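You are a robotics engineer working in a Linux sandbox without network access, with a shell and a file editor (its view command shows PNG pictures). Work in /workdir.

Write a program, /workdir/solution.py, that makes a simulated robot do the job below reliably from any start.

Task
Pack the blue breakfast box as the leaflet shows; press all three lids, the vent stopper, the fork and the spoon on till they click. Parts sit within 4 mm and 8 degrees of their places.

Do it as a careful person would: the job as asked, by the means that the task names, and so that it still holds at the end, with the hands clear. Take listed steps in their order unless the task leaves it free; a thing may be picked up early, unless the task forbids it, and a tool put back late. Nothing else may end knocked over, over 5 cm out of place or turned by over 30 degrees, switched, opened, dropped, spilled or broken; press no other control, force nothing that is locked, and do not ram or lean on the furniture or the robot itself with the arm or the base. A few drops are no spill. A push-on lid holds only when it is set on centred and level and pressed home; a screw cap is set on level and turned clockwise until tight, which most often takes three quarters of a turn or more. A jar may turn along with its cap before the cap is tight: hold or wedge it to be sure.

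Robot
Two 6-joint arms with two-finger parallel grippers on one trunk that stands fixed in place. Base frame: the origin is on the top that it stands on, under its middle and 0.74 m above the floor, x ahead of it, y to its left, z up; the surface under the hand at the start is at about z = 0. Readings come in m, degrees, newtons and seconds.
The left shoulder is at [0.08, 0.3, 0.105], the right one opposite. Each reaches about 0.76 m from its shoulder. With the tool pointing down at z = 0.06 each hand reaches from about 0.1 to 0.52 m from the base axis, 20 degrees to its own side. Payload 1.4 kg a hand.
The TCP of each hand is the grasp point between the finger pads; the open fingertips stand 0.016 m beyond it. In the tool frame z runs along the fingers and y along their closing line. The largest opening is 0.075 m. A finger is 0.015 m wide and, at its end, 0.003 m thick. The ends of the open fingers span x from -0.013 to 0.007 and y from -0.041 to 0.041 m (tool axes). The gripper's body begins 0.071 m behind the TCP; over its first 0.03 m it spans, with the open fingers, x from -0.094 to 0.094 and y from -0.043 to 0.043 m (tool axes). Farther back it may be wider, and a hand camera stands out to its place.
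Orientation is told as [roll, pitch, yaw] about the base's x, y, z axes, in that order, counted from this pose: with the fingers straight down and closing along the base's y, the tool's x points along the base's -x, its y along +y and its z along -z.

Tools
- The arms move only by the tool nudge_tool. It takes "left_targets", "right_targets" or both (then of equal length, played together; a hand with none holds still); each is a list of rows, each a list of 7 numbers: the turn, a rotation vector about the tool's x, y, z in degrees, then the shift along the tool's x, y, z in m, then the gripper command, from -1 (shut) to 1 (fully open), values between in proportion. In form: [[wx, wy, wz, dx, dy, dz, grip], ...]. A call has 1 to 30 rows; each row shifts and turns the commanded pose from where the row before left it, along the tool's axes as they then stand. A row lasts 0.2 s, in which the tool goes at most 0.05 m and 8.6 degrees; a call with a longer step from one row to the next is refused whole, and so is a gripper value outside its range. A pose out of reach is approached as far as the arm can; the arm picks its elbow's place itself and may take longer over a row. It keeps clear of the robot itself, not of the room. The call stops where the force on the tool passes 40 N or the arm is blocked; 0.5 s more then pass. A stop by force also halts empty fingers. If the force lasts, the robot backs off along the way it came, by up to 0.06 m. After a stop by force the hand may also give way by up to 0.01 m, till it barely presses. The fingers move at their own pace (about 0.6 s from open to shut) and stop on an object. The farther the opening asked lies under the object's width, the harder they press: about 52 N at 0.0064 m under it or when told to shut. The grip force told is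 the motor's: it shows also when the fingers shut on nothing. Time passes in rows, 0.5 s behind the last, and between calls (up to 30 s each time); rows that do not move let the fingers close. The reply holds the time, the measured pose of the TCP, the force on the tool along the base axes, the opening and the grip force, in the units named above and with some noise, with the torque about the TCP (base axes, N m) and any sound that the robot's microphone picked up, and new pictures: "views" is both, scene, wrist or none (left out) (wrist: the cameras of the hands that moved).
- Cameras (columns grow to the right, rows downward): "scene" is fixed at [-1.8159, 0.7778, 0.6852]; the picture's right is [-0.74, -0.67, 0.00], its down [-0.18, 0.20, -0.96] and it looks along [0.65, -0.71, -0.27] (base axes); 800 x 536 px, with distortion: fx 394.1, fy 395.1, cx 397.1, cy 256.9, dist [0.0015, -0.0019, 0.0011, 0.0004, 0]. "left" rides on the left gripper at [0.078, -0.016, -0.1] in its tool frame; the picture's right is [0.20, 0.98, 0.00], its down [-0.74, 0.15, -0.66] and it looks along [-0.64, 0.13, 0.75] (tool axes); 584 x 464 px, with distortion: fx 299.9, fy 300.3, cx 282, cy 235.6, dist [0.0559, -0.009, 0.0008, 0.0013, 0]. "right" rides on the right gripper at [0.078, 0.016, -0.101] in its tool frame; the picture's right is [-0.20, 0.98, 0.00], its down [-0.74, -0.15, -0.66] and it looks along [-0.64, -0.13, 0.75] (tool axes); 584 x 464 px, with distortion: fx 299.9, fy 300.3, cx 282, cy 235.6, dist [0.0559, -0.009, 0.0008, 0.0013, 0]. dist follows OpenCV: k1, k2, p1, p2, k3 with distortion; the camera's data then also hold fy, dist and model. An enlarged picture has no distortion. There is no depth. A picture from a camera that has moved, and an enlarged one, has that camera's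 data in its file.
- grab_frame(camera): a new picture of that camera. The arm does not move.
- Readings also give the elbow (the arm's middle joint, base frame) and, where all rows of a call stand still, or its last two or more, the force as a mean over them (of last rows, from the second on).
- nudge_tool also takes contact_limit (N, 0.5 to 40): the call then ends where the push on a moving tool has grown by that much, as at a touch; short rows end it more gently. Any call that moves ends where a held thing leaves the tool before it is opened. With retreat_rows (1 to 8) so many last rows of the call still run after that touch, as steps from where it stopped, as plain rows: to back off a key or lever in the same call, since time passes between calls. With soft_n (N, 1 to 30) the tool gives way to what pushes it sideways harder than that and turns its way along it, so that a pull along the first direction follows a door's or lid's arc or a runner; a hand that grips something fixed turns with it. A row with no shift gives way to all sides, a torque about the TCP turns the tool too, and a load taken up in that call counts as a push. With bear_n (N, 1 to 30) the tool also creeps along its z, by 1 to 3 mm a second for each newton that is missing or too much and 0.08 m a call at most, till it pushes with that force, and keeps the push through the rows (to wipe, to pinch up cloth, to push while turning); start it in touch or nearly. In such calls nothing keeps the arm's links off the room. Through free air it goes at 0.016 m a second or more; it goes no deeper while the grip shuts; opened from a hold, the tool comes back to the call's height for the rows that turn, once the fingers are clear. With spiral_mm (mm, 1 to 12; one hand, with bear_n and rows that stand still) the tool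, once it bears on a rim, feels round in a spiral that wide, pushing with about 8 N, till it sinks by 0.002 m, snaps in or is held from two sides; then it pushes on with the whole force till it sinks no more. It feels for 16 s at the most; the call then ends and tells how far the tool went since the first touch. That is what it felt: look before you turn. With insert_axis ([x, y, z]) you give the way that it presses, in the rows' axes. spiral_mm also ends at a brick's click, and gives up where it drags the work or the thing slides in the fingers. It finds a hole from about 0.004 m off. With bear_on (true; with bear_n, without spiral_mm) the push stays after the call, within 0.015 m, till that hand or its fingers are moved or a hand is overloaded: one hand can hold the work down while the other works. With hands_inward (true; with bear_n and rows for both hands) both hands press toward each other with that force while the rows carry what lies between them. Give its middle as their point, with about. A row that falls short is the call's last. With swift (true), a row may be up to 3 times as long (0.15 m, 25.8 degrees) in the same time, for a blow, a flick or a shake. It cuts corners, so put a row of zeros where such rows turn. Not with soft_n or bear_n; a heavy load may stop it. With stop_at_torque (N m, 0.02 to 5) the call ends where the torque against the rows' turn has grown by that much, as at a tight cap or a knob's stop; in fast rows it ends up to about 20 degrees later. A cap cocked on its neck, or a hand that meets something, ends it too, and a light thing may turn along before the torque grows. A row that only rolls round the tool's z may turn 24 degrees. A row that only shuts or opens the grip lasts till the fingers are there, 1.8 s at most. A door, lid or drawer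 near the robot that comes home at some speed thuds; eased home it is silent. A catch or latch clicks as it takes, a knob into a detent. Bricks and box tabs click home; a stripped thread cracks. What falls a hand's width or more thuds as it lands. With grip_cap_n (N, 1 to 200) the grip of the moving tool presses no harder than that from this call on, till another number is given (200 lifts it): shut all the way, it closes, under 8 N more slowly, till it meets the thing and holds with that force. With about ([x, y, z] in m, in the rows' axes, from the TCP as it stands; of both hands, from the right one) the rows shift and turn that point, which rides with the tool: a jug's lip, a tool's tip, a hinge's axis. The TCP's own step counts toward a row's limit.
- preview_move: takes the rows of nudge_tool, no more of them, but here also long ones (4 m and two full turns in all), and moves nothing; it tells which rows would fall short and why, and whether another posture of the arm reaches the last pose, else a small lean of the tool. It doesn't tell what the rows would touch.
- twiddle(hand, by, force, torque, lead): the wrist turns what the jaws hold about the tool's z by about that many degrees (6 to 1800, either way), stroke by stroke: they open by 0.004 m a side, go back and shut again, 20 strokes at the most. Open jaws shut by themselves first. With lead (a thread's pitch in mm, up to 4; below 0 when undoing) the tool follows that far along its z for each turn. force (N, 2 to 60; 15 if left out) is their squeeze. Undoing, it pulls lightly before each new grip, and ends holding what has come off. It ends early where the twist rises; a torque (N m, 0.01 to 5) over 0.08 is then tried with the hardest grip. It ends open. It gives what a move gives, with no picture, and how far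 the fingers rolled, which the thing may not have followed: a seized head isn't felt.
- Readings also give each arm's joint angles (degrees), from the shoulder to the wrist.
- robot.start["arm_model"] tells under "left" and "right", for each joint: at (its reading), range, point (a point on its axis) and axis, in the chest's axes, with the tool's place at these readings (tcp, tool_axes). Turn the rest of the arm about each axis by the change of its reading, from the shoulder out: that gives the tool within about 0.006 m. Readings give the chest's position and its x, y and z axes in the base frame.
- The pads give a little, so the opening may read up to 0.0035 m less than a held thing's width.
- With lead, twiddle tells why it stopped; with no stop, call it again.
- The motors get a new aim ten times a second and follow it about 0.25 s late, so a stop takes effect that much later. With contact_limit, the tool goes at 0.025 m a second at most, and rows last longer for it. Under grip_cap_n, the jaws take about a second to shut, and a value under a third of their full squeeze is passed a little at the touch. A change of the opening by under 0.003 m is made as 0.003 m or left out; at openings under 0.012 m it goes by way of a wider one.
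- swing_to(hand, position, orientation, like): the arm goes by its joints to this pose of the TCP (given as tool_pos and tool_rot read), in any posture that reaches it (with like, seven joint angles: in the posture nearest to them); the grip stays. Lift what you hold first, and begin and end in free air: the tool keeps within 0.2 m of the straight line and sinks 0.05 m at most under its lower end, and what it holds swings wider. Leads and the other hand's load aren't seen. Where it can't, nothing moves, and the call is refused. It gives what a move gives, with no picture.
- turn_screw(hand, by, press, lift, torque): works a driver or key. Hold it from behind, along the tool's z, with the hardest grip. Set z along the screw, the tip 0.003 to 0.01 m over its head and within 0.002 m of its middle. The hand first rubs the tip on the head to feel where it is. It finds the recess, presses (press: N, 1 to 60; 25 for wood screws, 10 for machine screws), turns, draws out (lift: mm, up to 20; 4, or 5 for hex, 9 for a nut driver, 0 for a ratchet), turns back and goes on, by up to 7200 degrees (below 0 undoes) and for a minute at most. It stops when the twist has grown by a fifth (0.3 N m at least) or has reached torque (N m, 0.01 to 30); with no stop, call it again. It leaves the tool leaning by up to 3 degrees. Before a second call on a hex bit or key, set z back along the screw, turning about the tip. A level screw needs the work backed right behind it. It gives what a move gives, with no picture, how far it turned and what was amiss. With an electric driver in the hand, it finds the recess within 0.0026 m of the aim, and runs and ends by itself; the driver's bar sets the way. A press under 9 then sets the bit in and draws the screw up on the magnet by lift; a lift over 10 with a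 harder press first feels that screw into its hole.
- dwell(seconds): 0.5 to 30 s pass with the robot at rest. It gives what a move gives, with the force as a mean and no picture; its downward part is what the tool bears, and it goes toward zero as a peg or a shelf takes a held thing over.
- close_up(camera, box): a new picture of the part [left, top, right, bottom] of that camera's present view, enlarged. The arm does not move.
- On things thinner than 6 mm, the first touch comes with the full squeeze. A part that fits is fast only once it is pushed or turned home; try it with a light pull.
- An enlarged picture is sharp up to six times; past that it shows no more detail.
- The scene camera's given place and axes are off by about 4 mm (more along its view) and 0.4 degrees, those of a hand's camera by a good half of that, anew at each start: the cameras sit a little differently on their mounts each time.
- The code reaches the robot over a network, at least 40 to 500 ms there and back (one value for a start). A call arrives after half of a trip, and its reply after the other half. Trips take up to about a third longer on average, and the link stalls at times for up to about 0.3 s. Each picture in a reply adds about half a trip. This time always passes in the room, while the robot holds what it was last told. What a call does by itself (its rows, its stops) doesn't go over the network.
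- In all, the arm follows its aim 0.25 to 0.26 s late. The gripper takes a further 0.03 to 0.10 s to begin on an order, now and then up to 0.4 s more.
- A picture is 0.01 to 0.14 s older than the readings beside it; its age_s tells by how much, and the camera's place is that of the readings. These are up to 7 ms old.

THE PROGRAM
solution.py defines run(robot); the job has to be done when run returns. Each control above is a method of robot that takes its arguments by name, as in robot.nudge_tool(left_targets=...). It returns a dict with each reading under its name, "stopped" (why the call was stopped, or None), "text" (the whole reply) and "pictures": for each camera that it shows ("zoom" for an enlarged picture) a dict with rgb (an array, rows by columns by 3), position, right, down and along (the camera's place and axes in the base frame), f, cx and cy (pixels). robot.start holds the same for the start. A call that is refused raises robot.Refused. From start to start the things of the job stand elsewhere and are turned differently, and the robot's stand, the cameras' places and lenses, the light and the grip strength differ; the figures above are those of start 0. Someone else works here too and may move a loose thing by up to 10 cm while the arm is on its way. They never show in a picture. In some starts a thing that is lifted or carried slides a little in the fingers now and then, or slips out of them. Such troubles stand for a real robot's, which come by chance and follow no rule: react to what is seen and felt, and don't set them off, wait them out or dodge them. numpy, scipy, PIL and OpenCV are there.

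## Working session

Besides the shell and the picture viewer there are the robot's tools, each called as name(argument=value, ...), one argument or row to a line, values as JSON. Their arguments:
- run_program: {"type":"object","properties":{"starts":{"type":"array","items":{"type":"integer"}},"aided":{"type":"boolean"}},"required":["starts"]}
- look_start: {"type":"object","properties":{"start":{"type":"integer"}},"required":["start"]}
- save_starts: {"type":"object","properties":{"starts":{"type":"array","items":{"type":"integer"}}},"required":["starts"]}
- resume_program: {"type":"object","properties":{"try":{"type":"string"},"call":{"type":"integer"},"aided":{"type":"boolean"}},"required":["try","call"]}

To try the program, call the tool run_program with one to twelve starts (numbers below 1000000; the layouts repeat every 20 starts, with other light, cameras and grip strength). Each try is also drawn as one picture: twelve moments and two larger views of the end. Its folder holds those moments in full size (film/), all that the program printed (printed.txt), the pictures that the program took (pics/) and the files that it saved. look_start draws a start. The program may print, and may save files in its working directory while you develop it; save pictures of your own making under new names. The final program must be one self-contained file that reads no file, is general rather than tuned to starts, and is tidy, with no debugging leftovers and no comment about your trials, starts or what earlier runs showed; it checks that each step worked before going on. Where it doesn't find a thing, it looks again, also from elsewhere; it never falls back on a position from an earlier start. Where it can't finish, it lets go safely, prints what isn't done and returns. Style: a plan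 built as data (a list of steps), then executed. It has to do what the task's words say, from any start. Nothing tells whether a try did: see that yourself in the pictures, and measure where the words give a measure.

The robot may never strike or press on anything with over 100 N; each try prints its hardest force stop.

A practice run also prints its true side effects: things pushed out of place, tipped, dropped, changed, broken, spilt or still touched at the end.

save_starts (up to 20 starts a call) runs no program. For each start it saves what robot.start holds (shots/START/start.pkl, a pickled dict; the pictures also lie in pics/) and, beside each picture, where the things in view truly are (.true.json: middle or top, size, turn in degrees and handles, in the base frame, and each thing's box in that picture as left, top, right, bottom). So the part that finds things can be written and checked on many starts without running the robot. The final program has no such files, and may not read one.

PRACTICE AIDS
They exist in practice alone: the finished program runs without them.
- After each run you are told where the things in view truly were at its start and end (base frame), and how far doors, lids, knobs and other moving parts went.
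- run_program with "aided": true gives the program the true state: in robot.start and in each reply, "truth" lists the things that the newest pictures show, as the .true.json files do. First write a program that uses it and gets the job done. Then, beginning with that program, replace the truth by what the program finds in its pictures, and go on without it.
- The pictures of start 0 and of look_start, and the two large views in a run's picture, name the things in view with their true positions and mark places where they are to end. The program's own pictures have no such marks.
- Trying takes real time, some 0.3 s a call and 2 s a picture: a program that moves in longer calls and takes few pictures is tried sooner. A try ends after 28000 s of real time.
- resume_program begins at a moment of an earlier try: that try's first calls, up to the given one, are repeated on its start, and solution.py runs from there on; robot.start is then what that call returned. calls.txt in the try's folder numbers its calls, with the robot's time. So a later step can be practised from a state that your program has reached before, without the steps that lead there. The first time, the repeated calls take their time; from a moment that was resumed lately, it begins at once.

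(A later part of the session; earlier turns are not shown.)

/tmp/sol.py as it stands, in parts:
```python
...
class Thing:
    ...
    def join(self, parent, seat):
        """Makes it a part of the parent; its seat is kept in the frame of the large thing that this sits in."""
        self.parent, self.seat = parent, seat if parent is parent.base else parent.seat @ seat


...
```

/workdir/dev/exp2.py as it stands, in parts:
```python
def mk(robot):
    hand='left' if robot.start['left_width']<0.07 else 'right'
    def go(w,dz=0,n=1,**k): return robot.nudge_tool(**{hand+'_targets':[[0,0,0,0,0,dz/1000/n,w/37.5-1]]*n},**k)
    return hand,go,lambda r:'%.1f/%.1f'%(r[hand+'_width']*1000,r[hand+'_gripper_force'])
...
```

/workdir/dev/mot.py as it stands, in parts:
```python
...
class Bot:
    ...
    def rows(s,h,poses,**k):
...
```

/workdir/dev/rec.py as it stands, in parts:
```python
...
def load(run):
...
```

View /workdir/v/a.png

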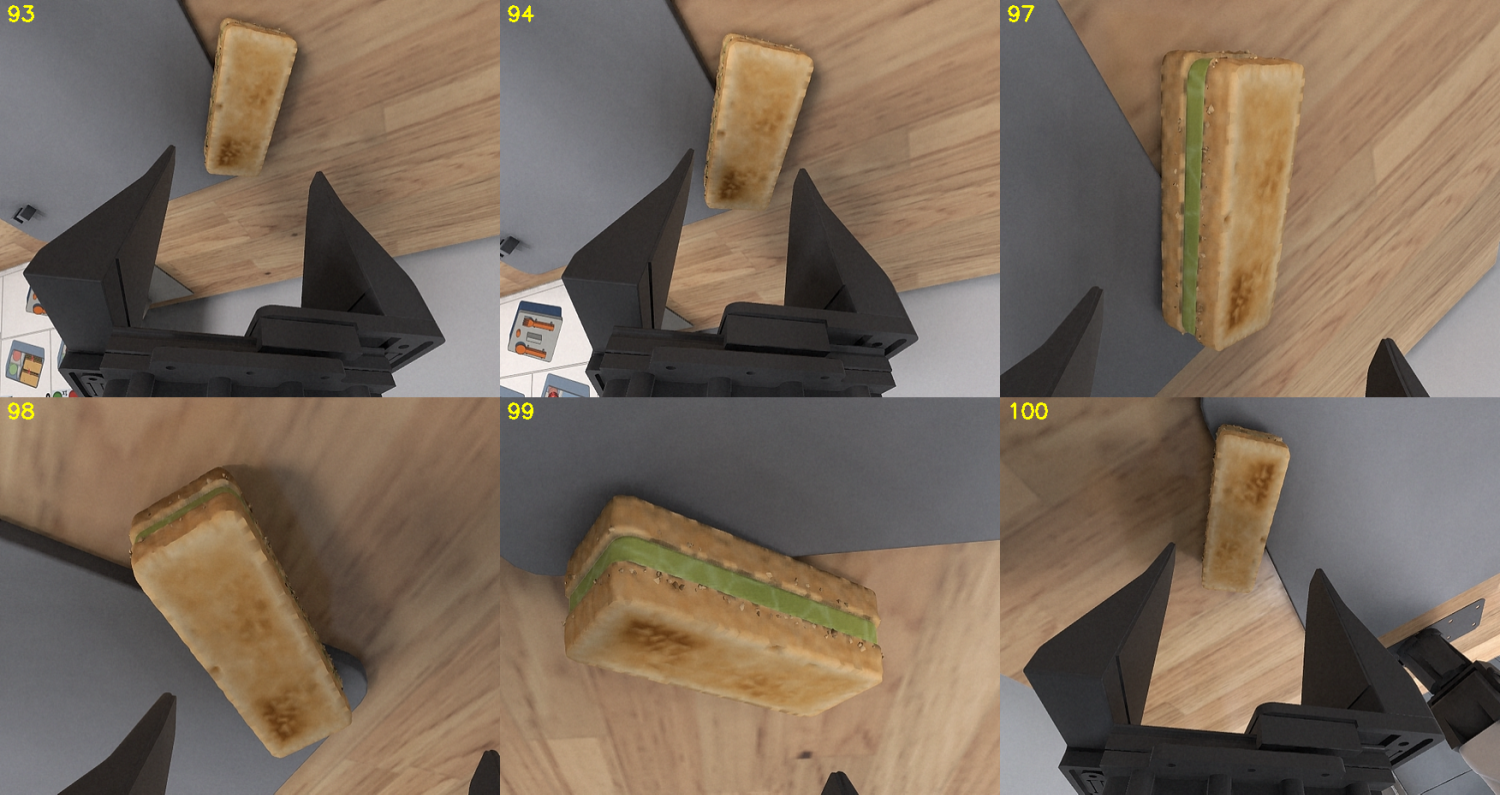

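```bash
cd /workdir; cat dev/sw.py; ./py - <<'EOF'
import rec,glob,numpy as np
for run in sorted(glob.glob('/workdir/runs/06[25]_*')+glob.glob('/workdir/runs/057_*')):
    st,calls=rec.load(run); cap={'left':200,'right':200}; out=[]; prev=None
    for i,(n,k,r) in enumerate(calls):
        if n!='nudge_tool' or not isinstance(r,dict): continue
        h='left' if 'left_targets' in k else 'right'; cap[h]=k.get('grip_cap_n',cap[h]); rows=k[h+'_targets']; tgt=(rows[-1][6]+1)/2*75
        if cap[h]<5 and len(rows)==1 and tgt<40 and prev and prev[h+'_width']>0.046:
            nx=calls[i+1][2]
            out.append('%d:%.1f/%.1f(%.1fs)>%.1f/%.1f'%(i+1,r[h+'_width']*1000,r[h+'_gripper_force'],r['t']-prev['t'],nx.get(h+'_width',0)*1000,nx.get(h+'_gripper_force',0)))
        prev=r
    print(run[-12:],*out)
EOF
```

```text
"""sw.py glob: the sandwich grips of runs"""
import sys,glob,re,os
for d in sorted(glob.glob('/workdir/runs/'+sys.argv[1])):
    out=[]; cur=None
    for l in open(d+'/log.txt'):
        m=re.match(r'\s+\.\d+ (\w) n\d+ (grip=[234] )?.* w([\d.]+) g(\d+)',l)
        if m and m[2] and cur is None: cur=[]; h=m[1]
        if m and cur is not None and m[1]==h:
            w=float(m[3])
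            if not cur or abs(w-cur[-1])>0.4: cur.append(w)
        if cur is not None and (re.search('seated|setback|STEP|carry',l)): out.append('>'.join('%.1f'%w for w in cur if w<46)); cur=None
    print(os.path.basename(d)[-3:],' | '.join(out))
/057_start60 248:43.5/2.7(1.6s)>38.6/2.8 263:38.6/2.6(2.1s)>38.6/2.4 316:40.5/1.4(1.7s)>40.4/1.8 320:40.9/1.1(1.6s)>40.9/1.6 324:39.8/3.4(1.6s)>39.5/2.6 329:41.0/2.1(1.6s)>40.9/1.5
/057_start64 316:38.7/3.4(1.8s)>38.5/2.7 346:40.3/1.7(1.9s)>40.3/1.9 350:38.9/2.8(2.1s)>38.9/2.8
/057_start68 272:38.2/5.4(2.0s)>37.9/3.8 304:41.4/2.3(1.8s)>41.3/1.9 308:40.7/1.4(1.9s)>40.7/1.9 312:39.7/4.8(1.7s)>39.3/2.9
/057_start69 281:38.4/3.8(1.9s)>38.4/3.5 314:39.4/5.6(1.4s)>38.8/3.2
/057_start77 288:37.0/4.1(2.4s)>37.0/4.9 323:39.6/6.3(1.6s)>38.8/2.9
/057_start80 237:40.5/0.9(1.8s)>40.5/2.2 241:40.5/3.6(1.6s)>40.1/2.1 245:37.4/4.2(2.4s)>37.7/4.1 261:40.8/1.6(1.8s)>41.1/1.5 265:39.4/2.3(2.2s)>39.4/2.0 298:43.2/2.0(1.6s)>43.2/1.9 302:39.1/2.3(2.1s)>39.4/2.9
/057_start81 317:37.8/3.0(2.5s)>37.8/2.8 350:39.4/3.3(2.0s)>39.4/2.0 365:37.8/2.2(2.6s)>37.8/3.1
/057_start82 254:38.2/2.9(2.1s)>38.2/3.3 287:38.5/5.3(1.5s)>38.2/3.7
/057_start83 318:39.3/5.2(1.7s)>38.7/2.9 346:40.3/2.3(1.8s)>40.3/1.5 350:40.8/1.6(1.9s)>40.8/2.0 354:41.0/1.4(2.1s)>41.0/1.1
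/057_start85 270:40.4/2.1(1.8s)>40.4/2.1 274:38.4/4.4(2.1s)>38.2/3.5 325:38.4/2.9(2.3s)>38.6/2.8
/057_start86 309:42.5/1.6(1.9s)>42.5/1.9 313:40.6/3.9(1.9s)>40.2/2.3 317:39.8/3.0(1.9s)>39.8/2.5 322:39.8/3.1(1.9s)>39.4/2.9 353:42.9/2.9(1.9s)>42.9/1.9 357:46.4/1.6(1.7s)>42.9/2.8 358:42.9/2.8(1.1s)>58.9/0.1 361:43.7/8.1(1.9s)>42.5/3.1 366:44.9/8.3(1.9s)>43.7/2.6 391:43.3/4.2(1.7s)>42.5/2.4 395:42.5/2.5(2.0s)>42.1/2.6 399:44.1/6.0(1.8s)>42.9/2.2 404:42.5/2.4(1.7s)>42.5/2.6 427:41.7/3.1(2.3s)>41.7/3.1 431:42.5/1.7(1.8s)>38.2/3.1 451:42.5/2.2(1.8s)>42.5/2.1 455:42.1/2.2(1.7s)>42.1/1.7 459:40.2/3.1(2.5s)>40.6/3.3 464:41.7/3.8(1.8s)>41.0/1.2 487:44.5/1.4(1.8s)>40.2/3.2 491:42.1/3.2(1.8s)>41.7/1.8 495:44.5/1.2(1.7s)>40.2/3.2 500:41.0/1.9(1.9s)>41.0/2.2
/057_start87 242:39.0/3.8(2.3s)>39.0/3.0 271:40.6/1.5(1.8s)>40.6/1.9 275:41.0/1.4(1.9s)>41.0/1.1 279:39.8/3.2(1.8s)>39.8/2.9 284:39.8/4.0(1.9s)>39.4/3.4
/062_start86 9:43.7/1.8(1.9s)>44.1/2.3 24:38.2/3.5(2.7s)>38.2/3.0
065_start106 249:40.5/1.5(2.1s)>40.5/1.3 253:40.2/8.1(1.8s)>38.1/2.9 301:42.3/5.0(2.1s)>41.7/3.0 318:38.7/2.0(2.8s)>38.7/2.6
065_start112 252:40.3/1.5(1.7s)>40.3/1.5 256:41.0/1.5(1.7s)>37.4/3.1 290:38.7/2.1(1.9s)>38.7/2.1
065_start113 255:38.7/2.8(1.6s)>38.7/2.2 284:40.8/0.7(1.2s)>37.5/3.4 300:39.0/9.5(1.8s)>37.5/3.8
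065_start114 289:38.7/2.6(2.3s)>38.7/2.7 306:40.2/1.2(1.6s)>40.2/1.7 310:38.7/2.4(2.2s)>39.0/2.9 342:39.6/3.2(1.6s)>39.6/3.2 346:40.5/3.1(1.5s)>39.9/2.3 350:40.5/2.5(1.6s)>40.5/2.3 354:39.9/14.2(2.4s)>37.8/0.2
065_start115 259:39.3/5.8(1.6s)>38.6/2.0 289:42.9/2.3(1.7s)>43.2/2.2 293:38.9/2.2(2.3s)>38.9/2.7
065_start116 292:40.5/10.5(1.7s)>37.8/2.9 324:40.5/1.4(1.6s)>40.5/1.1 328:40.2/3.4(1.6s)>39.9/1.9 332:39.6/3.9(1.6s)>39.3/1.9
065_start117 272:39.0/3.6(1.8s)>38.7/2.4 307:41.5/1.8(1.8s)>41.5/1.8 311:40.0/3.0(2.0s)>39.8/2.2
065_start118 283:41.4/2.1(1.8s)>41.2/1.7 287:37.8/4.6(3.3s)>37.8/4.6 319:41.4/1.3(1.9s)>41.4/1.2 323:41.7/0.9(2.0s)>41.7/1.7 327:39.5/3.1(1.8s)>39.5/3.2
065_start119 286:40.5/2.0(1.8s)>40.5/1.9 290:40.9/1.2(1.8s)>40.9/1.9 294:39.7/3.9(1.8s)>39.5/2.9 325:39.0/5.0(1.6s)>38.8/3.4
065_start124
065_start126 270:40.4/1.2(1.9s)>40.5/1.5 274:38.7/5.3(1.9s)>38.2/3.5 306:43.8/2.5(1.9s)>43.7/1.3 322:38.4/5.3(1.9s)>37.9/3.4
065_start127 250:41.3/0.9(1.7s)>41.3/1.8 254:40.1/3.4(1.7s)>39.9/2.4 258:41.5/1.5(1.5s)>41.3/1.6 262:39.3/2.5(2.1s)>39.3/2.5 293:38.8/3.8(1.7s)>38.8/2.6
```

```bash
cd /workdir; cat dev/exp2.py; ls runs | sed -n '/^04[2-9]\|^05[0-6]\|^05[89]\|^06[01]/p' | tr '\n' ' '; tail -30 runs/061*/log.txt | cut -c1-200 | head -40
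```

```text
def mk(robot):
    hand='left' if robot.start['left_width']<0.07 else 'right'
    def go(w,dz=0,n=1,**k): return robot.nudge_tool(**{hand+'_targets':[[0,0,0,0,0,dz/1000/n,w/37.5-1]]*n},**k)
    return hand,go,lambda r:'%.1f/%.1f'%(r[hand+'_width']*1000,r[hand+'_gripper_force'])
def depth(robot):
    hand,go,f=mk(robot)
    for dz in (-6,3,3,3,3,3):
        r=go(50,dz); out=[]
        for i in range(5):
            go(49+i%4*2.7); out.append(f(go(0,grip_cap_n=2)))
        print('z%.1f'%(r[hand+'_tool_pos'][2]*1000),*out); go(50)
def trial(robot,protos,n):
    hand,go,f=mk(robot)
    for steps in protos:
        res=[]
        for i in range(n):
            go(49+i%4*2.7); robot.dwell(seconds=1); out=[]
            for w,cap in steps:
                r=go(w,grip_cap_n=cap); out.append(r[hand+'_width']*1000)
                if out[-1]<39.3: break
            d=robot.dwell(seconds=3); out.append(d[hand+'_width']*1000)
            res.append('>'.join('%.1f'%w for j,w in enumerate(out) if j==0 or abs(w-out[j-1])>0.3)+'/%.1f'%d[hand+'_gripper_force'])
            if out[-1]<34.5: print(steps,*res); return
        print(steps,*res)
    go(49)
def full(robot,caps,n,ask=38,keep=2):
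    hand,go,f=mk(robot); res=[]
    for i in range(n):
        go(49+i%4*2.7); robot.dwell(seconds=2); out=[]
        for cap in caps:
            r=go(ask,grip_cap_n=cap); out.append(r[hand+'_width']*1000)
            if out[-1]<39.3: break
        go(ask,grip_cap_n=keep)
        d=robot.dwell(seconds=2); out.append(d[hand+'_width']*1000)
        res.append('>'.join('%.1f'%w for j,w in enumerate(out) if j==0 or abs(w-out[j-1])>0.3)+('@%g'%cap)*(cap>2)+'/%.1f'%d[hand+'_gripper_force'])
        if d[hand+'_gripper_force']+0.8*(out[-1]-40)<-0.2: break
    print(len(res),*res)
    go(49)
def pics(robot):
    import cv2,numpy as np
    hand,go,f=mk(robot); ims=[]
    def snap(r):
        im=robot.close_up(camera=hand,box=[190,60,450,300])['pictures']['zoom']['rgb'][...,::-1].copy(); im=cv2.resize(im,(490,452),interpolation=cv2.INTER_AREA)
        cv2.putText(im,f(r),(8,24),0,0.8,(0,255,255),2); ims.append(im)
    snap(go(50)); snap(go(38,grip_cap_n=2)); snap(go(38,grip_cap_n=4))
    cv2.imwrite('/workdir/v/%s.png'%hand,np.hstack(ims))
def vary(robot):
    import numpy as np
    hand,go,f=mk(robot)
    def mv(v): robot.nudge_tool(**{hand+'_targets':[[*v[:3],*(v[3:]/1000),0.45]]*1+[[0]*6+[0.45]]})
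    go(54,grip_cap_n=2)
    for i,a in ((0,0),(0,3),(0,-3),(0,6),(0,-6),(1,7),(1,-7),(2,4),(2,-4),(3,6),(3,-6),(3,12),(3,-12),(5,-3),(5,4),(0,0)):
        v=np.zeros(6); v[i]=a; mv(v); out=[]
        for k in range(3):
            out.append(f(go(0,grip_cap_n=2))); go(50+2.2*k); robot.dwell(seconds=1)
        print('rx ry rz x y z'.split()[i],a,*out,end=' | '); mv(-v)
def small(robot,n,cap=4,wide=52):
    hand,go,f=mk(robot); res=[]
    for i in range(n):
        go(wide+i%4*1.3,grip_cap_n=2); robot.dwell(seconds=2); out=[]; ask=38
        r=go(38); out.append(f(r)); 
        for k in range(3):
            w=r[hand+'_width']*1000
            if w<39.6: break
            ask=w-3.2; r=go(ask,grip_cap_n=cap+0.5*k); out.append(f(r))
        go(ask,grip_cap_n=2)
        d=robot.dwell(seconds=2); out.append(f(d))
        res.append('>'.join(o.split('/')[0] for o in out[:-1])+'~'+out[-1])
        if d[hand+'_gripper_force']+0.8*(d[hand+'_width']*1000-40)<-0.2: break
    print(len(res),*res)
    go(wide)
def lift(robot,asks,wide=57,step=-3,n=5):
    hand,go,f=mk(robot)
    for ask in asks:
        go(wide,grip_cap_n=2); out=[f(go(ask)),f(go(ask))]; t0=robot.dwell(seconds=0.5)['t']; k=0
        for i in range(n):
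            r=go(ask,step); k+=1; out.append(f(r)+'!'*bool(r['stopped']))
            if r['stopped']: break
        else:
            for i in range(8):
                r=robot.dwell(seconds=3); out.append('.'+f(r))
                if r[hand+'_gripper_force']<0.6 or r[hand+'_width']<0.03: break
        print(ask,*out)
        if r[hand+'_gripper_force']<0.6 or r[hand+'_width']<0.03: go(wide)
        go(ask if r[hand+'_gripper_force']>0.6 and r[hand+'_width']>0.03 else wide,-step*k/3,1) if 0 else None
        w=ask if r[hand+'_gripper_force']>0.6 and r[hand+'_width']>0.03 else wide
        go(w,-step*k,3); go(wide)
042_start68 043_start68 044_start62 045_start68 046_start62 047_start60 048_start62 049_start60 050_start62 051_start60 052_start62 053_start60 054_start62 055_start60 056_start62 058_start60 059_start86 060_start86 061_start60 tail: cannot open 'runs/061*/log.txt' for reading: No such file or directory
```

```bash
cd /workdir; ./py - <<'EOF'
import rec
st,calls=rec.load('/workdir/runs/065_start124')
for nm in ('close_up','preview_move'):
    r=next(c[2] for c in calls if c[0]==nm); print(nm,list(r.keys()), r['text'][:300])
for s in (112,113,114,116,118):
    st,calls=rec.load('/workdir/runs/065_start%d'%s); print(s,[round(calls[i+1][2]['t']-calls[i][2]['t'],2) for i in range(0,8,2)])
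EOF
```

```text
close_up ['stopped', 'text', '1.03 times; it has an f, cx and cy of its own', 'truth', 'pictures'] 1.03 times; it has an f, cx and cy of its own
preview_move ['stopped', 'text', 'left hand would fall short', 'truth', 'pictures'] left hand would fall short: row 7, 8 (row 7: the arm would meet the robot's body; short by 0.022 m and 0.0 degrees; no clear posture reaches the last pose from here)Traceback (most recent call last):
  File "<stdin>", line 6, in <module>
KeyError: 't'
```

```bash
cd /workdir; cat >> dev/exp2.py <<'EOF'
def aims(robot,asks,n=24,cap=2):
    import numpy as np
    hand,go,f=mk(robot); rng=np.random.default_rng(1)
    def mv(v,w): return robot.nudge_tool(**{hand+'_targets':[[*v[:3],*(v[3:]/1000),w/37.5-1]]})
    for ask in asks:
        res=[]; fin=[]; last=np.zeros(6)
        for i in range(n):
            w=50+rng.uniform(0,6); go(w,grip_cap_n=cap); v=np.array([rng.uniform(-3,3),0,rng.uniform(-2,2),0,0,0]); v[4]=v[0]*0.28; mv(v-last,w); last=v
            R=[go(ask),go(ask),robot.dwell(seconds=1)]; g=max(r[hand+'_gripper_force'] for r in R); W=[r[hand+'_width']*1000 for r in R]; fin.append((W[-1],R[-1][hand+'_gripper_force']))
            if g>5.5 or W[0]-W[-1]>1.5: res.append('>'.join(map(f,R)))
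            if fin[-1][1]<0.5 and W[-1]<ask+0.2: print(ask,'DENT at',i,*res); return
        fin=np.array(fin); o=np.argsort(fin[:,0]); print(ask,'final',*['%.1f/%.1f'%tuple(fin[k]) for k in o[[0,n//4,n//2,3*n//4,-2,-1]]],'| odd',*res); go(52); mv(-last,52)
EOF
cat > solution.py <<'EOF'
import sys; sys.path.insert(0,'/workdir/dev')
import exp2
def run(robot): exp2.aims(robot,(40.5,39.7,39,38))
EOF
grep -n "down\|w5[0-9]\.. g0" runs/065_start116/log.txt | awk -F'[ .]+' '{print}' | grep -A0 "\.29[0-2] \|#29[0-2]" ; grep "\.25[0-2] " runs/065_start112/log.txt;  grep "\.28[0-3] " runs/065_start118/log.txt
```

```text
394:   .290 l n2 cont=15 [394.1 321.8  61.1] F [-4. -1. -1.] w55.8 g0  
395:   .291 l n3 cont=15 [393.3 321.9  48.5] F [ 0. -0.  2.] w55.8 g0  
396:#291/83 down 0.436 [0.4 0.1 0.3 0.6 0.0 -0.5]
   .250 l n2 cont=15 [349.7 498.2  72. ] F [-0.  0.  1.] w56.0 g0  
   .251 l n5 cont=15 [350.  498.3  48. ] F [-1.  0.  0.] w56.0 g0  
   .252 l n1  [349.5 499.2  47.8] F [-2. -2. -1.] w40.3 g2  
   .281 l n1 cont=15 [467.8 379.6  60.8] F [3. 2. 1.] w54.0 g0  
   .282 l n3 cont=15 [467.2 379.4  46.7] F [-6. -0. -1.] w54.0 g0  
   .283 l n1  [467.8 378.9  47.1] F [1. 2. 0.] w41.4 g2  
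```

resume_program(
  try="065_start114",
  call=341,
)

```text
start 114: the program ran to its end; ended at 708 s after 60 calls; force stops 0; side effects: lunch sandwich2 broken; lunch sandwich2 is still touched; picture: runs/066_start114/film.png
truly, at the start (base frame, m): blue breakfast box middle [0.245, -0.002, 0.028], turned -102.0 degrees; long divider middle [0.354, 0.178, 0.033], turned -90.0 degrees; short divider middle [0.209, 0.18, 0.033], turned 0.0 degrees; green dip pot middle [0.16, 0.422, 0.028], turned 93.0 degrees; red dip pot middle [0.184, 0.345, 0.028], turned -90.0 degrees; toasted sandwich middle [0.45, 0.311, 0.024], turned 117.0 degrees; toasted sandwich middle [0.376, 0.444, 0.024], turned -37.0 degrees; red pot lid middle [0.078, 0.155, 0.005], turned 89.0 degrees; box lid middle [0.403, -0.346, 0.026], turned 12.0 degrees; orange fork middle [0.171, -0.258, 0.023], turned -88.0 degrees; orange spoon middle [0.231, -0.256, 0.023], turned -88.0 degrees; grey packing board middle [0.294, 0.285, 0.013], turned -90.0 degrees; black packing board middle [0.282, -0.301, 0.009], turned -88.0 degrees; napkin middle [0.276, -0.57, 0.024], its own corners [[0.283, -0.585, 0.001], [0.339, -0.651, 0.005], [0.352, -0.579, 0.031], [0.157, -0.483, 0.003]], 23% lying open; leaflet middle [0.562, 0.008, 0.133], turned -90.0 degrees
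truly, at the end (base frame, m): blue breakfast box middle [0.244, -0.002, 0.028], turned -103.0 degrees; long divider middle [0.239, -0.022, 0.027], turned -103.0 degrees; short divider middle [0.231, -0.057, 0.027], turned -102.0 degrees; toasted sandwich middle [0.225, 0.04, 0.02], turned 78.0 degrees; toasted sandwich middle [0.372, 0.447, 0.023], turned -37.0 degrees; green pot lid middle [0.262, -0.065, 0.037], turned -136.0 degrees; red pot lid middle [0.202, -0.051, 0.037], turned -107.0 degrees; box lid middle [0.403, -0.346, 0.026], turned 12.0 degrees; orange fork middle [0.171, -0.258, 0.023], turned -88.0 degrees; orange spoon middle [0.231, -0.256, 0.023], turned -88.0 degrees; grey packing board middle [0.294, 0.285, 0.013], turned -90.0 degrees; napkin middle [0.276, -0.57, 0.024], its own corners [[0.283, -0.585, 0.001], [0.339, -0.651, 0.005], [0.352, -0.579, 0.031], [0.157, -0.483, 0.003]], 23% lying open; black packing board middle [0.282, -0.301, 0.009], turned -88.0 degrees
40.5 DENT at 11 40.5/9.8>39.0/2.6>39.3/3.0 40.5/7.3>38.7/3.2>39.3/2.9 41.4/10.0>40.8/0.2>40.8/0.3
```

resume_program(
  try="065_start116",
  call=291,
)

```text
start 116: the program ran to its end; ended at 625 s after 45 calls; force stops 0; side effects: lunch sandwich1 is still touched; picture: runs/067_start116/film.png
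truly, at the start (base frame, m): blue breakfast box middle [0.317, -0.078, 0.028], turned -104.0 degrees; long divider middle [0.404, 0.128, 0.033], turned -90.0 degrees; short divider middle [0.259, 0.13, 0.033], turned 0.0 degrees; green dip pot middle [0.175, 0.103, 0.023], turned -60.0 degrees; red dip pot middle [0.234, 0.295, 0.028], turned -90.0 degrees; toasted sandwich middle [0.394, 0.323, 0.026], turned 179.0 degrees; toasted sandwich middle [0.419, 0.218, 0.026], turned 0.0 degrees; green pot lid middle [0.314, 0.21, 0.015], turned -90.0 degrees; red pot lid middle [0.285, 0.391, 0.013], turned 1.0 degrees; box lid middle [0.404, -0.325, 0.026], turned -90.0 degrees; orange vent stopper middle [0.165, -0.237, 0.009], turned 89.0 degrees; orange fork middle [0.234, -0.309, 0.023], turned -90.0 degrees; orange spoon middle [0.294, -0.308, 0.023], turned -90.0 degrees; black packing board middle [0.344, -0.355, 0.009], turned -90.0 degrees; grey packing board middle [0.344, 0.235, 0.013], turned -90.0 degrees; leaflet middle [0.608, -0.072, 0.133], turned -87.0 degrees
truly, at the end (base frame, m): blue breakfast box middle [0.317, -0.079, 0.028], turned -104.0 degrees; long divider middle [0.312, -0.1, 0.027], turned -104.0 degrees; short divider middle [0.303, -0.135, 0.027], turned -104.0 degrees; toasted sandwich middle [0.394, 0.321, 0.026], turned 177.0 degrees; toasted sandwich middle [0.419, 0.218, 0.026], turned 0.0 degrees; green pot lid middle [0.332, -0.143, 0.037], turned 75.0 degrees; red pot lid middle [0.273, -0.127, 0.037], turned -118.0 degrees; box lid middle [0.404, -0.325, 0.026], turned -90.0 degrees; orange vent stopper middle [0.165, -0.237, 0.009], turned 89.0 degrees; orange fork middle [0.234, -0.309, 0.023], turned -90.0 degrees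; orange spoon middle [0.294, -0.308, 0.023], turned -90.0 degrees; grey packing board middle [0.344, 0.235, 0.013], turned -90.0 degrees; napkin middle [0.326, -0.62, 0.024], its own corners [[0.333, -0.635, 0.001], [0.389, -0.701, 0.005], [0.402, -0.629, 0.031], [0.207, -0.533, 0.003]], 23% lying open; black packing board middle [0.344, -0.355, 0.009], turned -90.0 degrees; leaflet middle [0.608, -0.072, 0.133], turned -87.0 degrees
40.5 DENT at 8 39.9/7.4>37.8/2.9>40.5/2.1
```

```bash
cd /workdir; cat >> dev/exp2.py <<'EOF'
def posn(robot,asks,n=14,cap=200,roll=3):
    import numpy as np
    hand,go,f=mk(robot); rng=np.random.default_rng(1)
    def mv(v,w): return robot.nudge_tool(**{hand+'_targets':[[*v[:3],*(v[3:]/1000),w/37.5-1]]})
    for ask in asks:
        res=[]; last=np.zeros(6)
        for i in range(n):
            w=52; go(w,grip_cap_n=cap); v=np.array([rng.uniform(-roll,roll),0,rng.uniform(-2,2),0,0,0]); v[4]=v[0]*0.28; mv(v-last,w); last=v
            a=go(ask+6.6); b=go(ask+3.3); c=go(ask); d=go(ask,-14,6); e=robot.dwell(seconds=2) if not d['stopped'] else d
            up=c[hand+'_tool_pos'][2]-e[hand+'_tool_pos'][2]; go(ask,-up*1000,3)
            res.append('%.0f,%s,%s'%(b[hand+'_gripper_force'],f(c),'%.1f'%e[hand+'_gripper_force']+'!'*bool(d['stopped'])))
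            go(52); z=robot.dwell(seconds=0.5)[hand+'_tool_pos'][2]-robot.start[hand+'_tool_pos'][2]; go(52,z*1000)
        print(ask,*res); mv(-last,52)
EOF
cat > solution.py <<'EOF'
import sys; sys.path.insert(0,'/workdir/dev')
import exp2
def run(robot): exp2.posn(robot,(41,40.3,39.6))
EOF
```

```text
(no output)
```

resume_program(
  try="065_start114",
  call=341,
)

```text
start 114: the program ran to its end; ended at 1197 s after 465 calls; force stops 0; side effects: lunch sandwich2 broken; lunch sandwich2 is still touched; picture: runs/068_start114/film.png
truly, at the start (base frame, m): blue breakfast box middle [0.245, -0.002, 0.028], turned -102.0 degrees; long divider middle [0.354, 0.178, 0.033], turned -90.0 degrees; short divider middle [0.209, 0.18, 0.033], turned 0.0 degrees; green dip pot middle [0.16, 0.422, 0.028], turned 93.0 degrees; red dip pot middle [0.184, 0.345, 0.028], turned -90.0 degrees; toasted sandwich middle [0.45, 0.311, 0.024], turned 117.0 degrees; toasted sandwich middle [0.376, 0.444, 0.024], turned -37.0 degrees; red pot lid middle [0.078, 0.155, 0.005], turned 89.0 degrees; box lid middle [0.403, -0.346, 0.026], turned 12.0 degrees; orange fork middle [0.171, -0.258, 0.023], turned -88.0 degrees; orange spoon middle [0.231, -0.256, 0.023], turned -88.0 degrees; grey packing board middle [0.294, 0.285, 0.013], turned -90.0 degrees; black packing board middle [0.282, -0.301, 0.009], turned -88.0 degrees; napkin middle [0.276, -0.57, 0.024], its own corners [[0.283, -0.585, 0.001], [0.339, -0.651, 0.005], [0.352, -0.579, 0.031], [0.157, -0.483, 0.003]], 23% lying open; leaflet middle [0.562, 0.008, 0.133], turned -90.0 degrees
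truly, at the end (base frame, m): blue breakfast box middle [0.244, -0.002, 0.028], turned -103.0 degrees; long divider middle [0.239, -0.022, 0.027], turned -103.0 degrees; short divider middle [0.231, -0.057, 0.027], turned -102.0 degrees; toasted sandwich middle [0.225, 0.04, 0.02], turned 78.0 degrees; toasted sandwich middle [0.359, 0.452, 0.019], turned -2.0 degrees; green pot lid middle [0.262, -0.065, 0.037], turned -136.0 degrees; red pot lid middle [0.202, -0.051, 0.037], turned -107.0 degrees; box lid middle [0.403, -0.346, 0.026], turned 12.0 degrees; orange fork middle [0.171, -0.258, 0.023], turned -88.0 degrees; orange spoon middle [0.231, -0.256, 0.023], turned -88.0 degrees; grey packing board middle [0.293, 0.283, 0.013], turned -90.0 degrees; napkin middle [0.276, -0.57, 0.024], its own corners [[0.283, -0.585, 0.001], [0.339, -0.651, 0.005], [0.352, -0.579, 0.031], [0.157, -0.483, 0.003]], 23% lying open; black packing board middle [0.282, -0.301, 0.009], turned -88.0 degrees
41 1,40.2/2.1,1.8 1,41.4/0.1,0.1 0,39.0/1.0,0.0 0,41.1/0.2,0.0 0,41.1/0.4,0.1 0,41.1/0.7,0.0 0,40.8/0.3,0.1 0,40.8/0.4,0.0 0,40.8/0.7,0.0 0,40.8/0.4,0.1 0,40.8/0.2,0.1 0,40.8/0.3,0.0 0,40.8/0.1,0.1 0,40.8/0.3,0.1
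40.3 0,39.0/0.2,0.0 0,38.7/1.1,0.0 0,40.5/0.5,0.1 0,40.8/0.1,0.1 1,39.9/0.0,0.1 1,39.9/0.0,0.1 1,40.2/0.0,0.0 1,40.5/0.4,0.0 1,40.8/0.4,0.0 1,39.9/0.3,0.0 0,39.9/0.4,0.0 0,40.2/0.3,0.1 1,40.2/0.1,0.1 0,40.5/0.3,0.0
39.6 0,39.6/0.6,0.1 0,39.6/0.1,0.0 0,39.6/0.1,0.0 1,39.6/0.6,0.1 0,39.6/0.4,0.0 0,39.6/0.7,0.1 0,39.6/0.0,0.1 0,39.6/0.2,0.1 0,39.6/0.2,0.0 0,39.6/0.1,0.1 0,39.6/0.2,0.1 1,39.6/0.5,0.0 1,39.6/0.1,0.0 0,39.6/0.2,0.2
```

resume_program(
  try="065_start116",
  call=291,
)

```text
start 116: the program ran to its end; ended at 1146 s after 465 calls; force stops 0; side effects: lunch sandwich1 broken; picture: runs/069_start116/film.png
truly, at the start (base frame, m): blue breakfast box middle [0.317, -0.078, 0.028], turned -104.0 degrees; long divider middle [0.404, 0.128, 0.033], turned -90.0 degrees; short divider middle [0.259, 0.13, 0.033], turned 0.0 degrees; green dip pot middle [0.175, 0.103, 0.023], turned -60.0 degrees; red dip pot middle [0.234, 0.295, 0.028], turned -90.0 degrees; toasted sandwich middle [0.394, 0.323, 0.026], turned 179.0 degrees; toasted sandwich middle [0.419, 0.218, 0.026], turned 0.0 degrees; green pot lid middle [0.314, 0.21, 0.015], turned -90.0 degrees; red pot lid middle [0.285, 0.391, 0.013], turned 1.0 degrees; box lid middle [0.404, -0.325, 0.026], turned -90.0 degrees; orange vent stopper middle [0.165, -0.237, 0.009], turned 89.0 degrees; orange fork middle [0.234, -0.309, 0.023], turned -90.0 degrees; orange spoon middle [0.294, -0.308, 0.023], turned -90.0 degrees; black packing board middle [0.344, -0.355, 0.009], turned -90.0 degrees; grey packing board middle [0.344, 0.235, 0.013], turned -90.0 degrees; leaflet middle [0.608, -0.072, 0.133], turned -87.0 degrees
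truly, at the end (base frame, m): blue breakfast box middle [0.317, -0.079, 0.028], turned -104.0 degrees; long divider middle [0.312, -0.1, 0.027], turned -104.0 degrees; short divider middle [0.303, -0.135, 0.027], turned -104.0 degrees; toasted sandwich middle [0.381, 0.318, 0.03], turned -173.0 degrees; toasted sandwich middle [0.419, 0.218, 0.026], turned 0.0 degrees; green pot lid middle [0.332, -0.143, 0.037], turned 75.0 degrees; red pot lid middle [0.273, -0.127, 0.037], turned -118.0 degrees; box lid middle [0.404, -0.325, 0.026], turned -90.0 degrees; orange vent stopper middle [0.165, -0.237, 0.009], turned 89.0 degrees; orange fork middle [0.234, -0.309, 0.023], turned -90.0 degrees; orange spoon middle [0.294, -0.308, 0.023], turned -90.0 degrees; grey packing board middle [0.344, 0.235, 0.013], turned -90.0 degrees; napkin middle [0.326, -0.62, 0.024], its own corners [[0.333, -0.635, 0.001], [0.389, -0.701, 0.005], [0.402, -0.629, 0.031], [0.207, -0.533, 0.003]], 23% lying open; black packing board middle [0.344, -0.355, 0.009], turned -90.0 degrees; leaflet middle [0.608, -0.072, 0.133], turned -87.0 degrees
41 1,40.2/1.4,1.7 0,40.5/1.6,1.8 0,40.8/1.7,2.0 0,40.2/0.7,1.6 0,40.5/1.3,1.1 0,40.2/1.7,1.8 1,40.5/1.0,1.2 0,39.3/2.1,1.9 0,40.8/1.0,1.2 0,41.1/1.0,2.2 1,40.5/1.5,1.4 0,40.8/1.2,1.8 0,40.2/2.2,1.3 0,40.5/2.0,2.3
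40.3 0,39.9/1.5,1.3 0,39.0/2.6,2.0 0,38.7/2.4,2.6 0,39.3/2.0,1.8 0,39.6/1.8,2.1 0,40.2/1.7,1.6 0,39.9/1.9,2.2 0,40.5/1.0,1.2 0,39.9/1.8,1.5 1,39.6/1.9,1.5 0,39.9/1.3,1.2 0,39.3/2.5,3.0 1,39.6/2.0,2.2 0,40.5/1.2,1.2
39.6 1,39.0/2.0,2.4 10,39.6/1.9,1.7 0,39.0/1.8,2.1 1,39.3/0.7,0.0 0,39.3/0.5,0.1 0,39.3/0.0,0.0 0,39.3/0.0,0.2 0,39.3/0.1,0.0 0,39.3/0.1,0.0 0,39.3/0.1,0.1 0,39.3/0.2,0.1 0,39.3/0.1,0.1 0,39.3/0.2,0.0 0,39.3/0.0,0.1
```

```bash
cd /workdir; cat >> dev/exp2.py <<'EOF'
def exact(robot,asks,n=40,roll=3,pre=46):
    import numpy as np
    hand,go,f=mk(robot); rng=np.random.default_rng(2)
    def mv(v,w): return robot.nudge_tool(**{hand+'_targets':[[*v[:3],*(v[3:]/1000),w/37.5-1]]})
    go(54,grip_cap_n=200)
    for ask in asks:
        res=[]; last=np.zeros(6); weak=0
        for i in range(n):
            v=np.array([rng.uniform(-roll,roll),0,rng.uniform(-2,2),0,0,0]); v[4]=v[0]*0.28; mv(v-last,54); last=v
            b=go(pre); c=go(ask); go(54); res.append((c[hand+'_gripper_force'],c[hand+'_width']*1000,b[hand+'_gripper_force']))
            weak=weak+1 if res[-1][0]<0.6 else 0
            if weak>2: break
        a=np.array(res); o=np.argsort(a[:,0]); m=len(a)
        print(ask,'n',m,*['%.1f/%.1f'%(a[k,1],a[k,0]) for k in o[[0,1,m//4,m//2,3*m//4,-4,-3,-2,-1]]],'pre',a[:,2].max(),'last',*['%.1f/%.1f'%(r[1],r[0]) for r in res[-5:]] if weak>2 else []); mv(-last,54)
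        if weak>2: return
EOF
cat > solution.py <<'EOF'
import sys; sys.path.insert(0,'/workdir/dev')
import exp2
def run(robot): exp2.exact(robot,(40.8,40.2,39.6,39))
EOF
```

```text
(no output)
```

resume_program(
  try="065_start114",
  call=341,
)

```text
start 114: the program ran to its end; ended at 677 s after 38 calls; force stops 0; side effects: lunch sandwich2 broken; picture: runs/070_start114/film.png
truly, at the start (base frame, m): blue breakfast box middle [0.245, -0.002, 0.028], turned -102.0 degrees; long divider middle [0.354, 0.178, 0.033], turned -90.0 degrees; short divider middle [0.209, 0.18, 0.033], turned 0.0 degrees; green dip pot middle [0.16, 0.422, 0.028], turned 93.0 degrees; red dip pot middle [0.184, 0.345, 0.028], turned -90.0 degrees; toasted sandwich middle [0.45, 0.311, 0.024], turned 117.0 degrees; toasted sandwich middle [0.376, 0.444, 0.024], turned -37.0 degrees; red pot lid middle [0.078, 0.155, 0.005], turned 89.0 degrees; box lid middle [0.403, -0.346, 0.026], turned 12.0 degrees; orange fork middle [0.171, -0.258, 0.023], turned -88.0 degrees; orange spoon middle [0.231, -0.256, 0.023], turned -88.0 degrees; grey packing board middle [0.294, 0.285, 0.013], turned -90.0 degrees; black packing board middle [0.282, -0.301, 0.009], turned -88.0 degrees; napkin middle [0.276, -0.57, 0.024], its own corners [[0.283, -0.585, 0.001], [0.339, -0.651, 0.005], [0.352, -0.579, 0.031], [0.157, -0.483, 0.003]], 23% lying open; leaflet middle [0.562, 0.008, 0.133], turned -90.0 degrees
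truly, at the end (base frame, m): blue breakfast box middle [0.244, -0.002, 0.028], turned -103.0 degrees; long divider middle [0.239, -0.022, 0.027], turned -103.0 degrees; short divider middle [0.231, -0.057, 0.027], turned -102.0 degrees; toasted sandwich middle [0.225, 0.04, 0.02], turned 78.0 degrees; toasted sandwich middle [0.371, 0.447, 0.023], turned -37.0 degrees; green pot lid middle [0.262, -0.065, 0.037], turned -136.0 degrees; red pot lid middle [0.202, -0.051, 0.037], turned -107.0 degrees; box lid middle [0.403, -0.346, 0.026], turned 12.0 degrees; orange fork middle [0.171, -0.258, 0.023], turned -88.0 degrees; orange spoon middle [0.231, -0.256, 0.023], turned -88.0 degrees; grey packing board middle [0.294, 0.285, 0.013], turned -90.0 degrees; napkin middle [0.276, -0.57, 0.024], its own corners [[0.283, -0.585, 0.001], [0.339, -0.651, 0.005], [0.352, -0.579, 0.031], [0.157, -0.483, 0.003]], 23% lying open; black packing board middle [0.282, -0.301, 0.009], turned -88.0 degrees
40.8 n 9 40.8/0.0 40.8/0.1 40.5/0.4 39.0/1.0 41.1/1.0 39.0/1.0 41.1/1.0 38.7/1.1 41.7/2.2 pre 0.1 last 39.0/1.0 41.7/2.2 40.8/0.0 40.8/0.1 40.5/0.4
```

resume_program(
  try="065_start116",
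  call=291,
)

```text
start 116: the program ran to its end; ended at 595 s after 22 calls; force stops 0; side effects: none; picture: runs/071_start116/film.png
truly, at the start (base frame, m): blue breakfast box middle [0.317, -0.078, 0.028], turned -104.0 degrees; long divider middle [0.404, 0.128, 0.033], turned -90.0 degrees; short divider middle [0.259, 0.13, 0.033], turned 0.0 degrees; green dip pot middle [0.175, 0.103, 0.023], turned -60.0 degrees; red dip pot middle [0.234, 0.295, 0.028], turned -90.0 degrees; toasted sandwich middle [0.394, 0.323, 0.026], turned 179.0 degrees; toasted sandwich middle [0.419, 0.218, 0.026], turned 0.0 degrees; green pot lid middle [0.314, 0.21, 0.015], turned -90.0 degrees; red pot lid middle [0.285, 0.391, 0.013], turned 1.0 degrees; box lid middle [0.404, -0.325, 0.026], turned -90.0 degrees; orange vent stopper middle [0.165, -0.237, 0.009], turned 89.0 degrees; orange fork middle [0.234, -0.309, 0.023], turned -90.0 degrees; orange spoon middle [0.294, -0.308, 0.023], turned -90.0 degrees; black packing board middle [0.344, -0.355, 0.009], turned -90.0 degrees; grey packing board middle [0.344, 0.235, 0.013], turned -90.0 degrees; leaflet middle [0.608, -0.072, 0.133], turned -87.0 degrees
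truly, at the end (base frame, m): blue breakfast box middle [0.317, -0.079, 0.028], turned -104.0 degrees; long divider middle [0.312, -0.1, 0.027], turned -104.0 degrees; short divider middle [0.303, -0.135, 0.027], turned -104.0 degrees; toasted sandwich middle [0.395, 0.322, 0.026], turned 179.0 degrees; toasted sandwich middle [0.419, 0.218, 0.026], turned 0.0 degrees; green pot lid middle [0.332, -0.143, 0.037], turned 75.0 degrees; red pot lid middle [0.273, -0.127, 0.037], turned -118.0 degrees; box lid middle [0.404, -0.325, 0.026], turned -90.0 degrees; orange vent stopper middle [0.165, -0.237, 0.009], turned 89.0 degrees; orange fork middle [0.234, -0.309, 0.023], turned -90.0 degrees; orange spoon middle [0.294, -0.308, 0.023], turned -90.0 degrees; grey packing board middle [0.344, 0.235, 0.013], turned -90.0 degrees; napkin middle [0.326, -0.62, 0.024], its own corners [[0.333, -0.635, 0.001], [0.389, -0.701, 0.005], [0.402, -0.629, 0.031], [0.207, -0.533, 0.003]], 23% lying open; black packing board middle [0.344, -0.355, 0.009], turned -90.0 degrees; leaflet middle [0.608, -0.072, 0.133], turned -87.0 degrees
40.8 n 5 40.8/0.1 40.8/0.2 40.8/0.2 40.8/0.3 41.1/0.7 40.8/0.2 40.8/0.3 41.1/0.7 39.0/0.8 pre 0.1 last 41.1/0.7 39.0/0.8 40.8/0.1 40.8/0.3 40.8/0.2
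```

```bash
cd /workdir; cp dev/stub.py solution.py; cat solution.py; wc -l src/*.py; ls runs | tail -30; df -h . | tail -1
```

```text
import sys; sys.path.insert(0,'/workdir/dev')
from wrap import run
   114 src/a_geom.py
   116 src/b_chain.py
   113 src/c_shape.py
   158 src/d_parts.py
    33 src/d_tint.py
   159 src/e_view.py
    84 src/f_calib.py
   287 src/g_world.py
   253 src/h_arm.py
   184 src/i_holds.py
   453 src/j_skills.py
    68 src/k_plan.py
  2022 total
063_start101
063_start102
063_start103
063_start104
063_start105
063_start106
063_start107
063_start108
063_start109
063_start110
063_start111
064_start106
065_start106
065_start112
065_start113
065_start114
065_start115
065_start116
065_start117
065_start118
065_start119
065_start124
065_start126
065_start127
066_start114
067_start116
068_start114
069_start116
070_start114
071_start116
/dev/vda        252G   15G   67G  19% /
```

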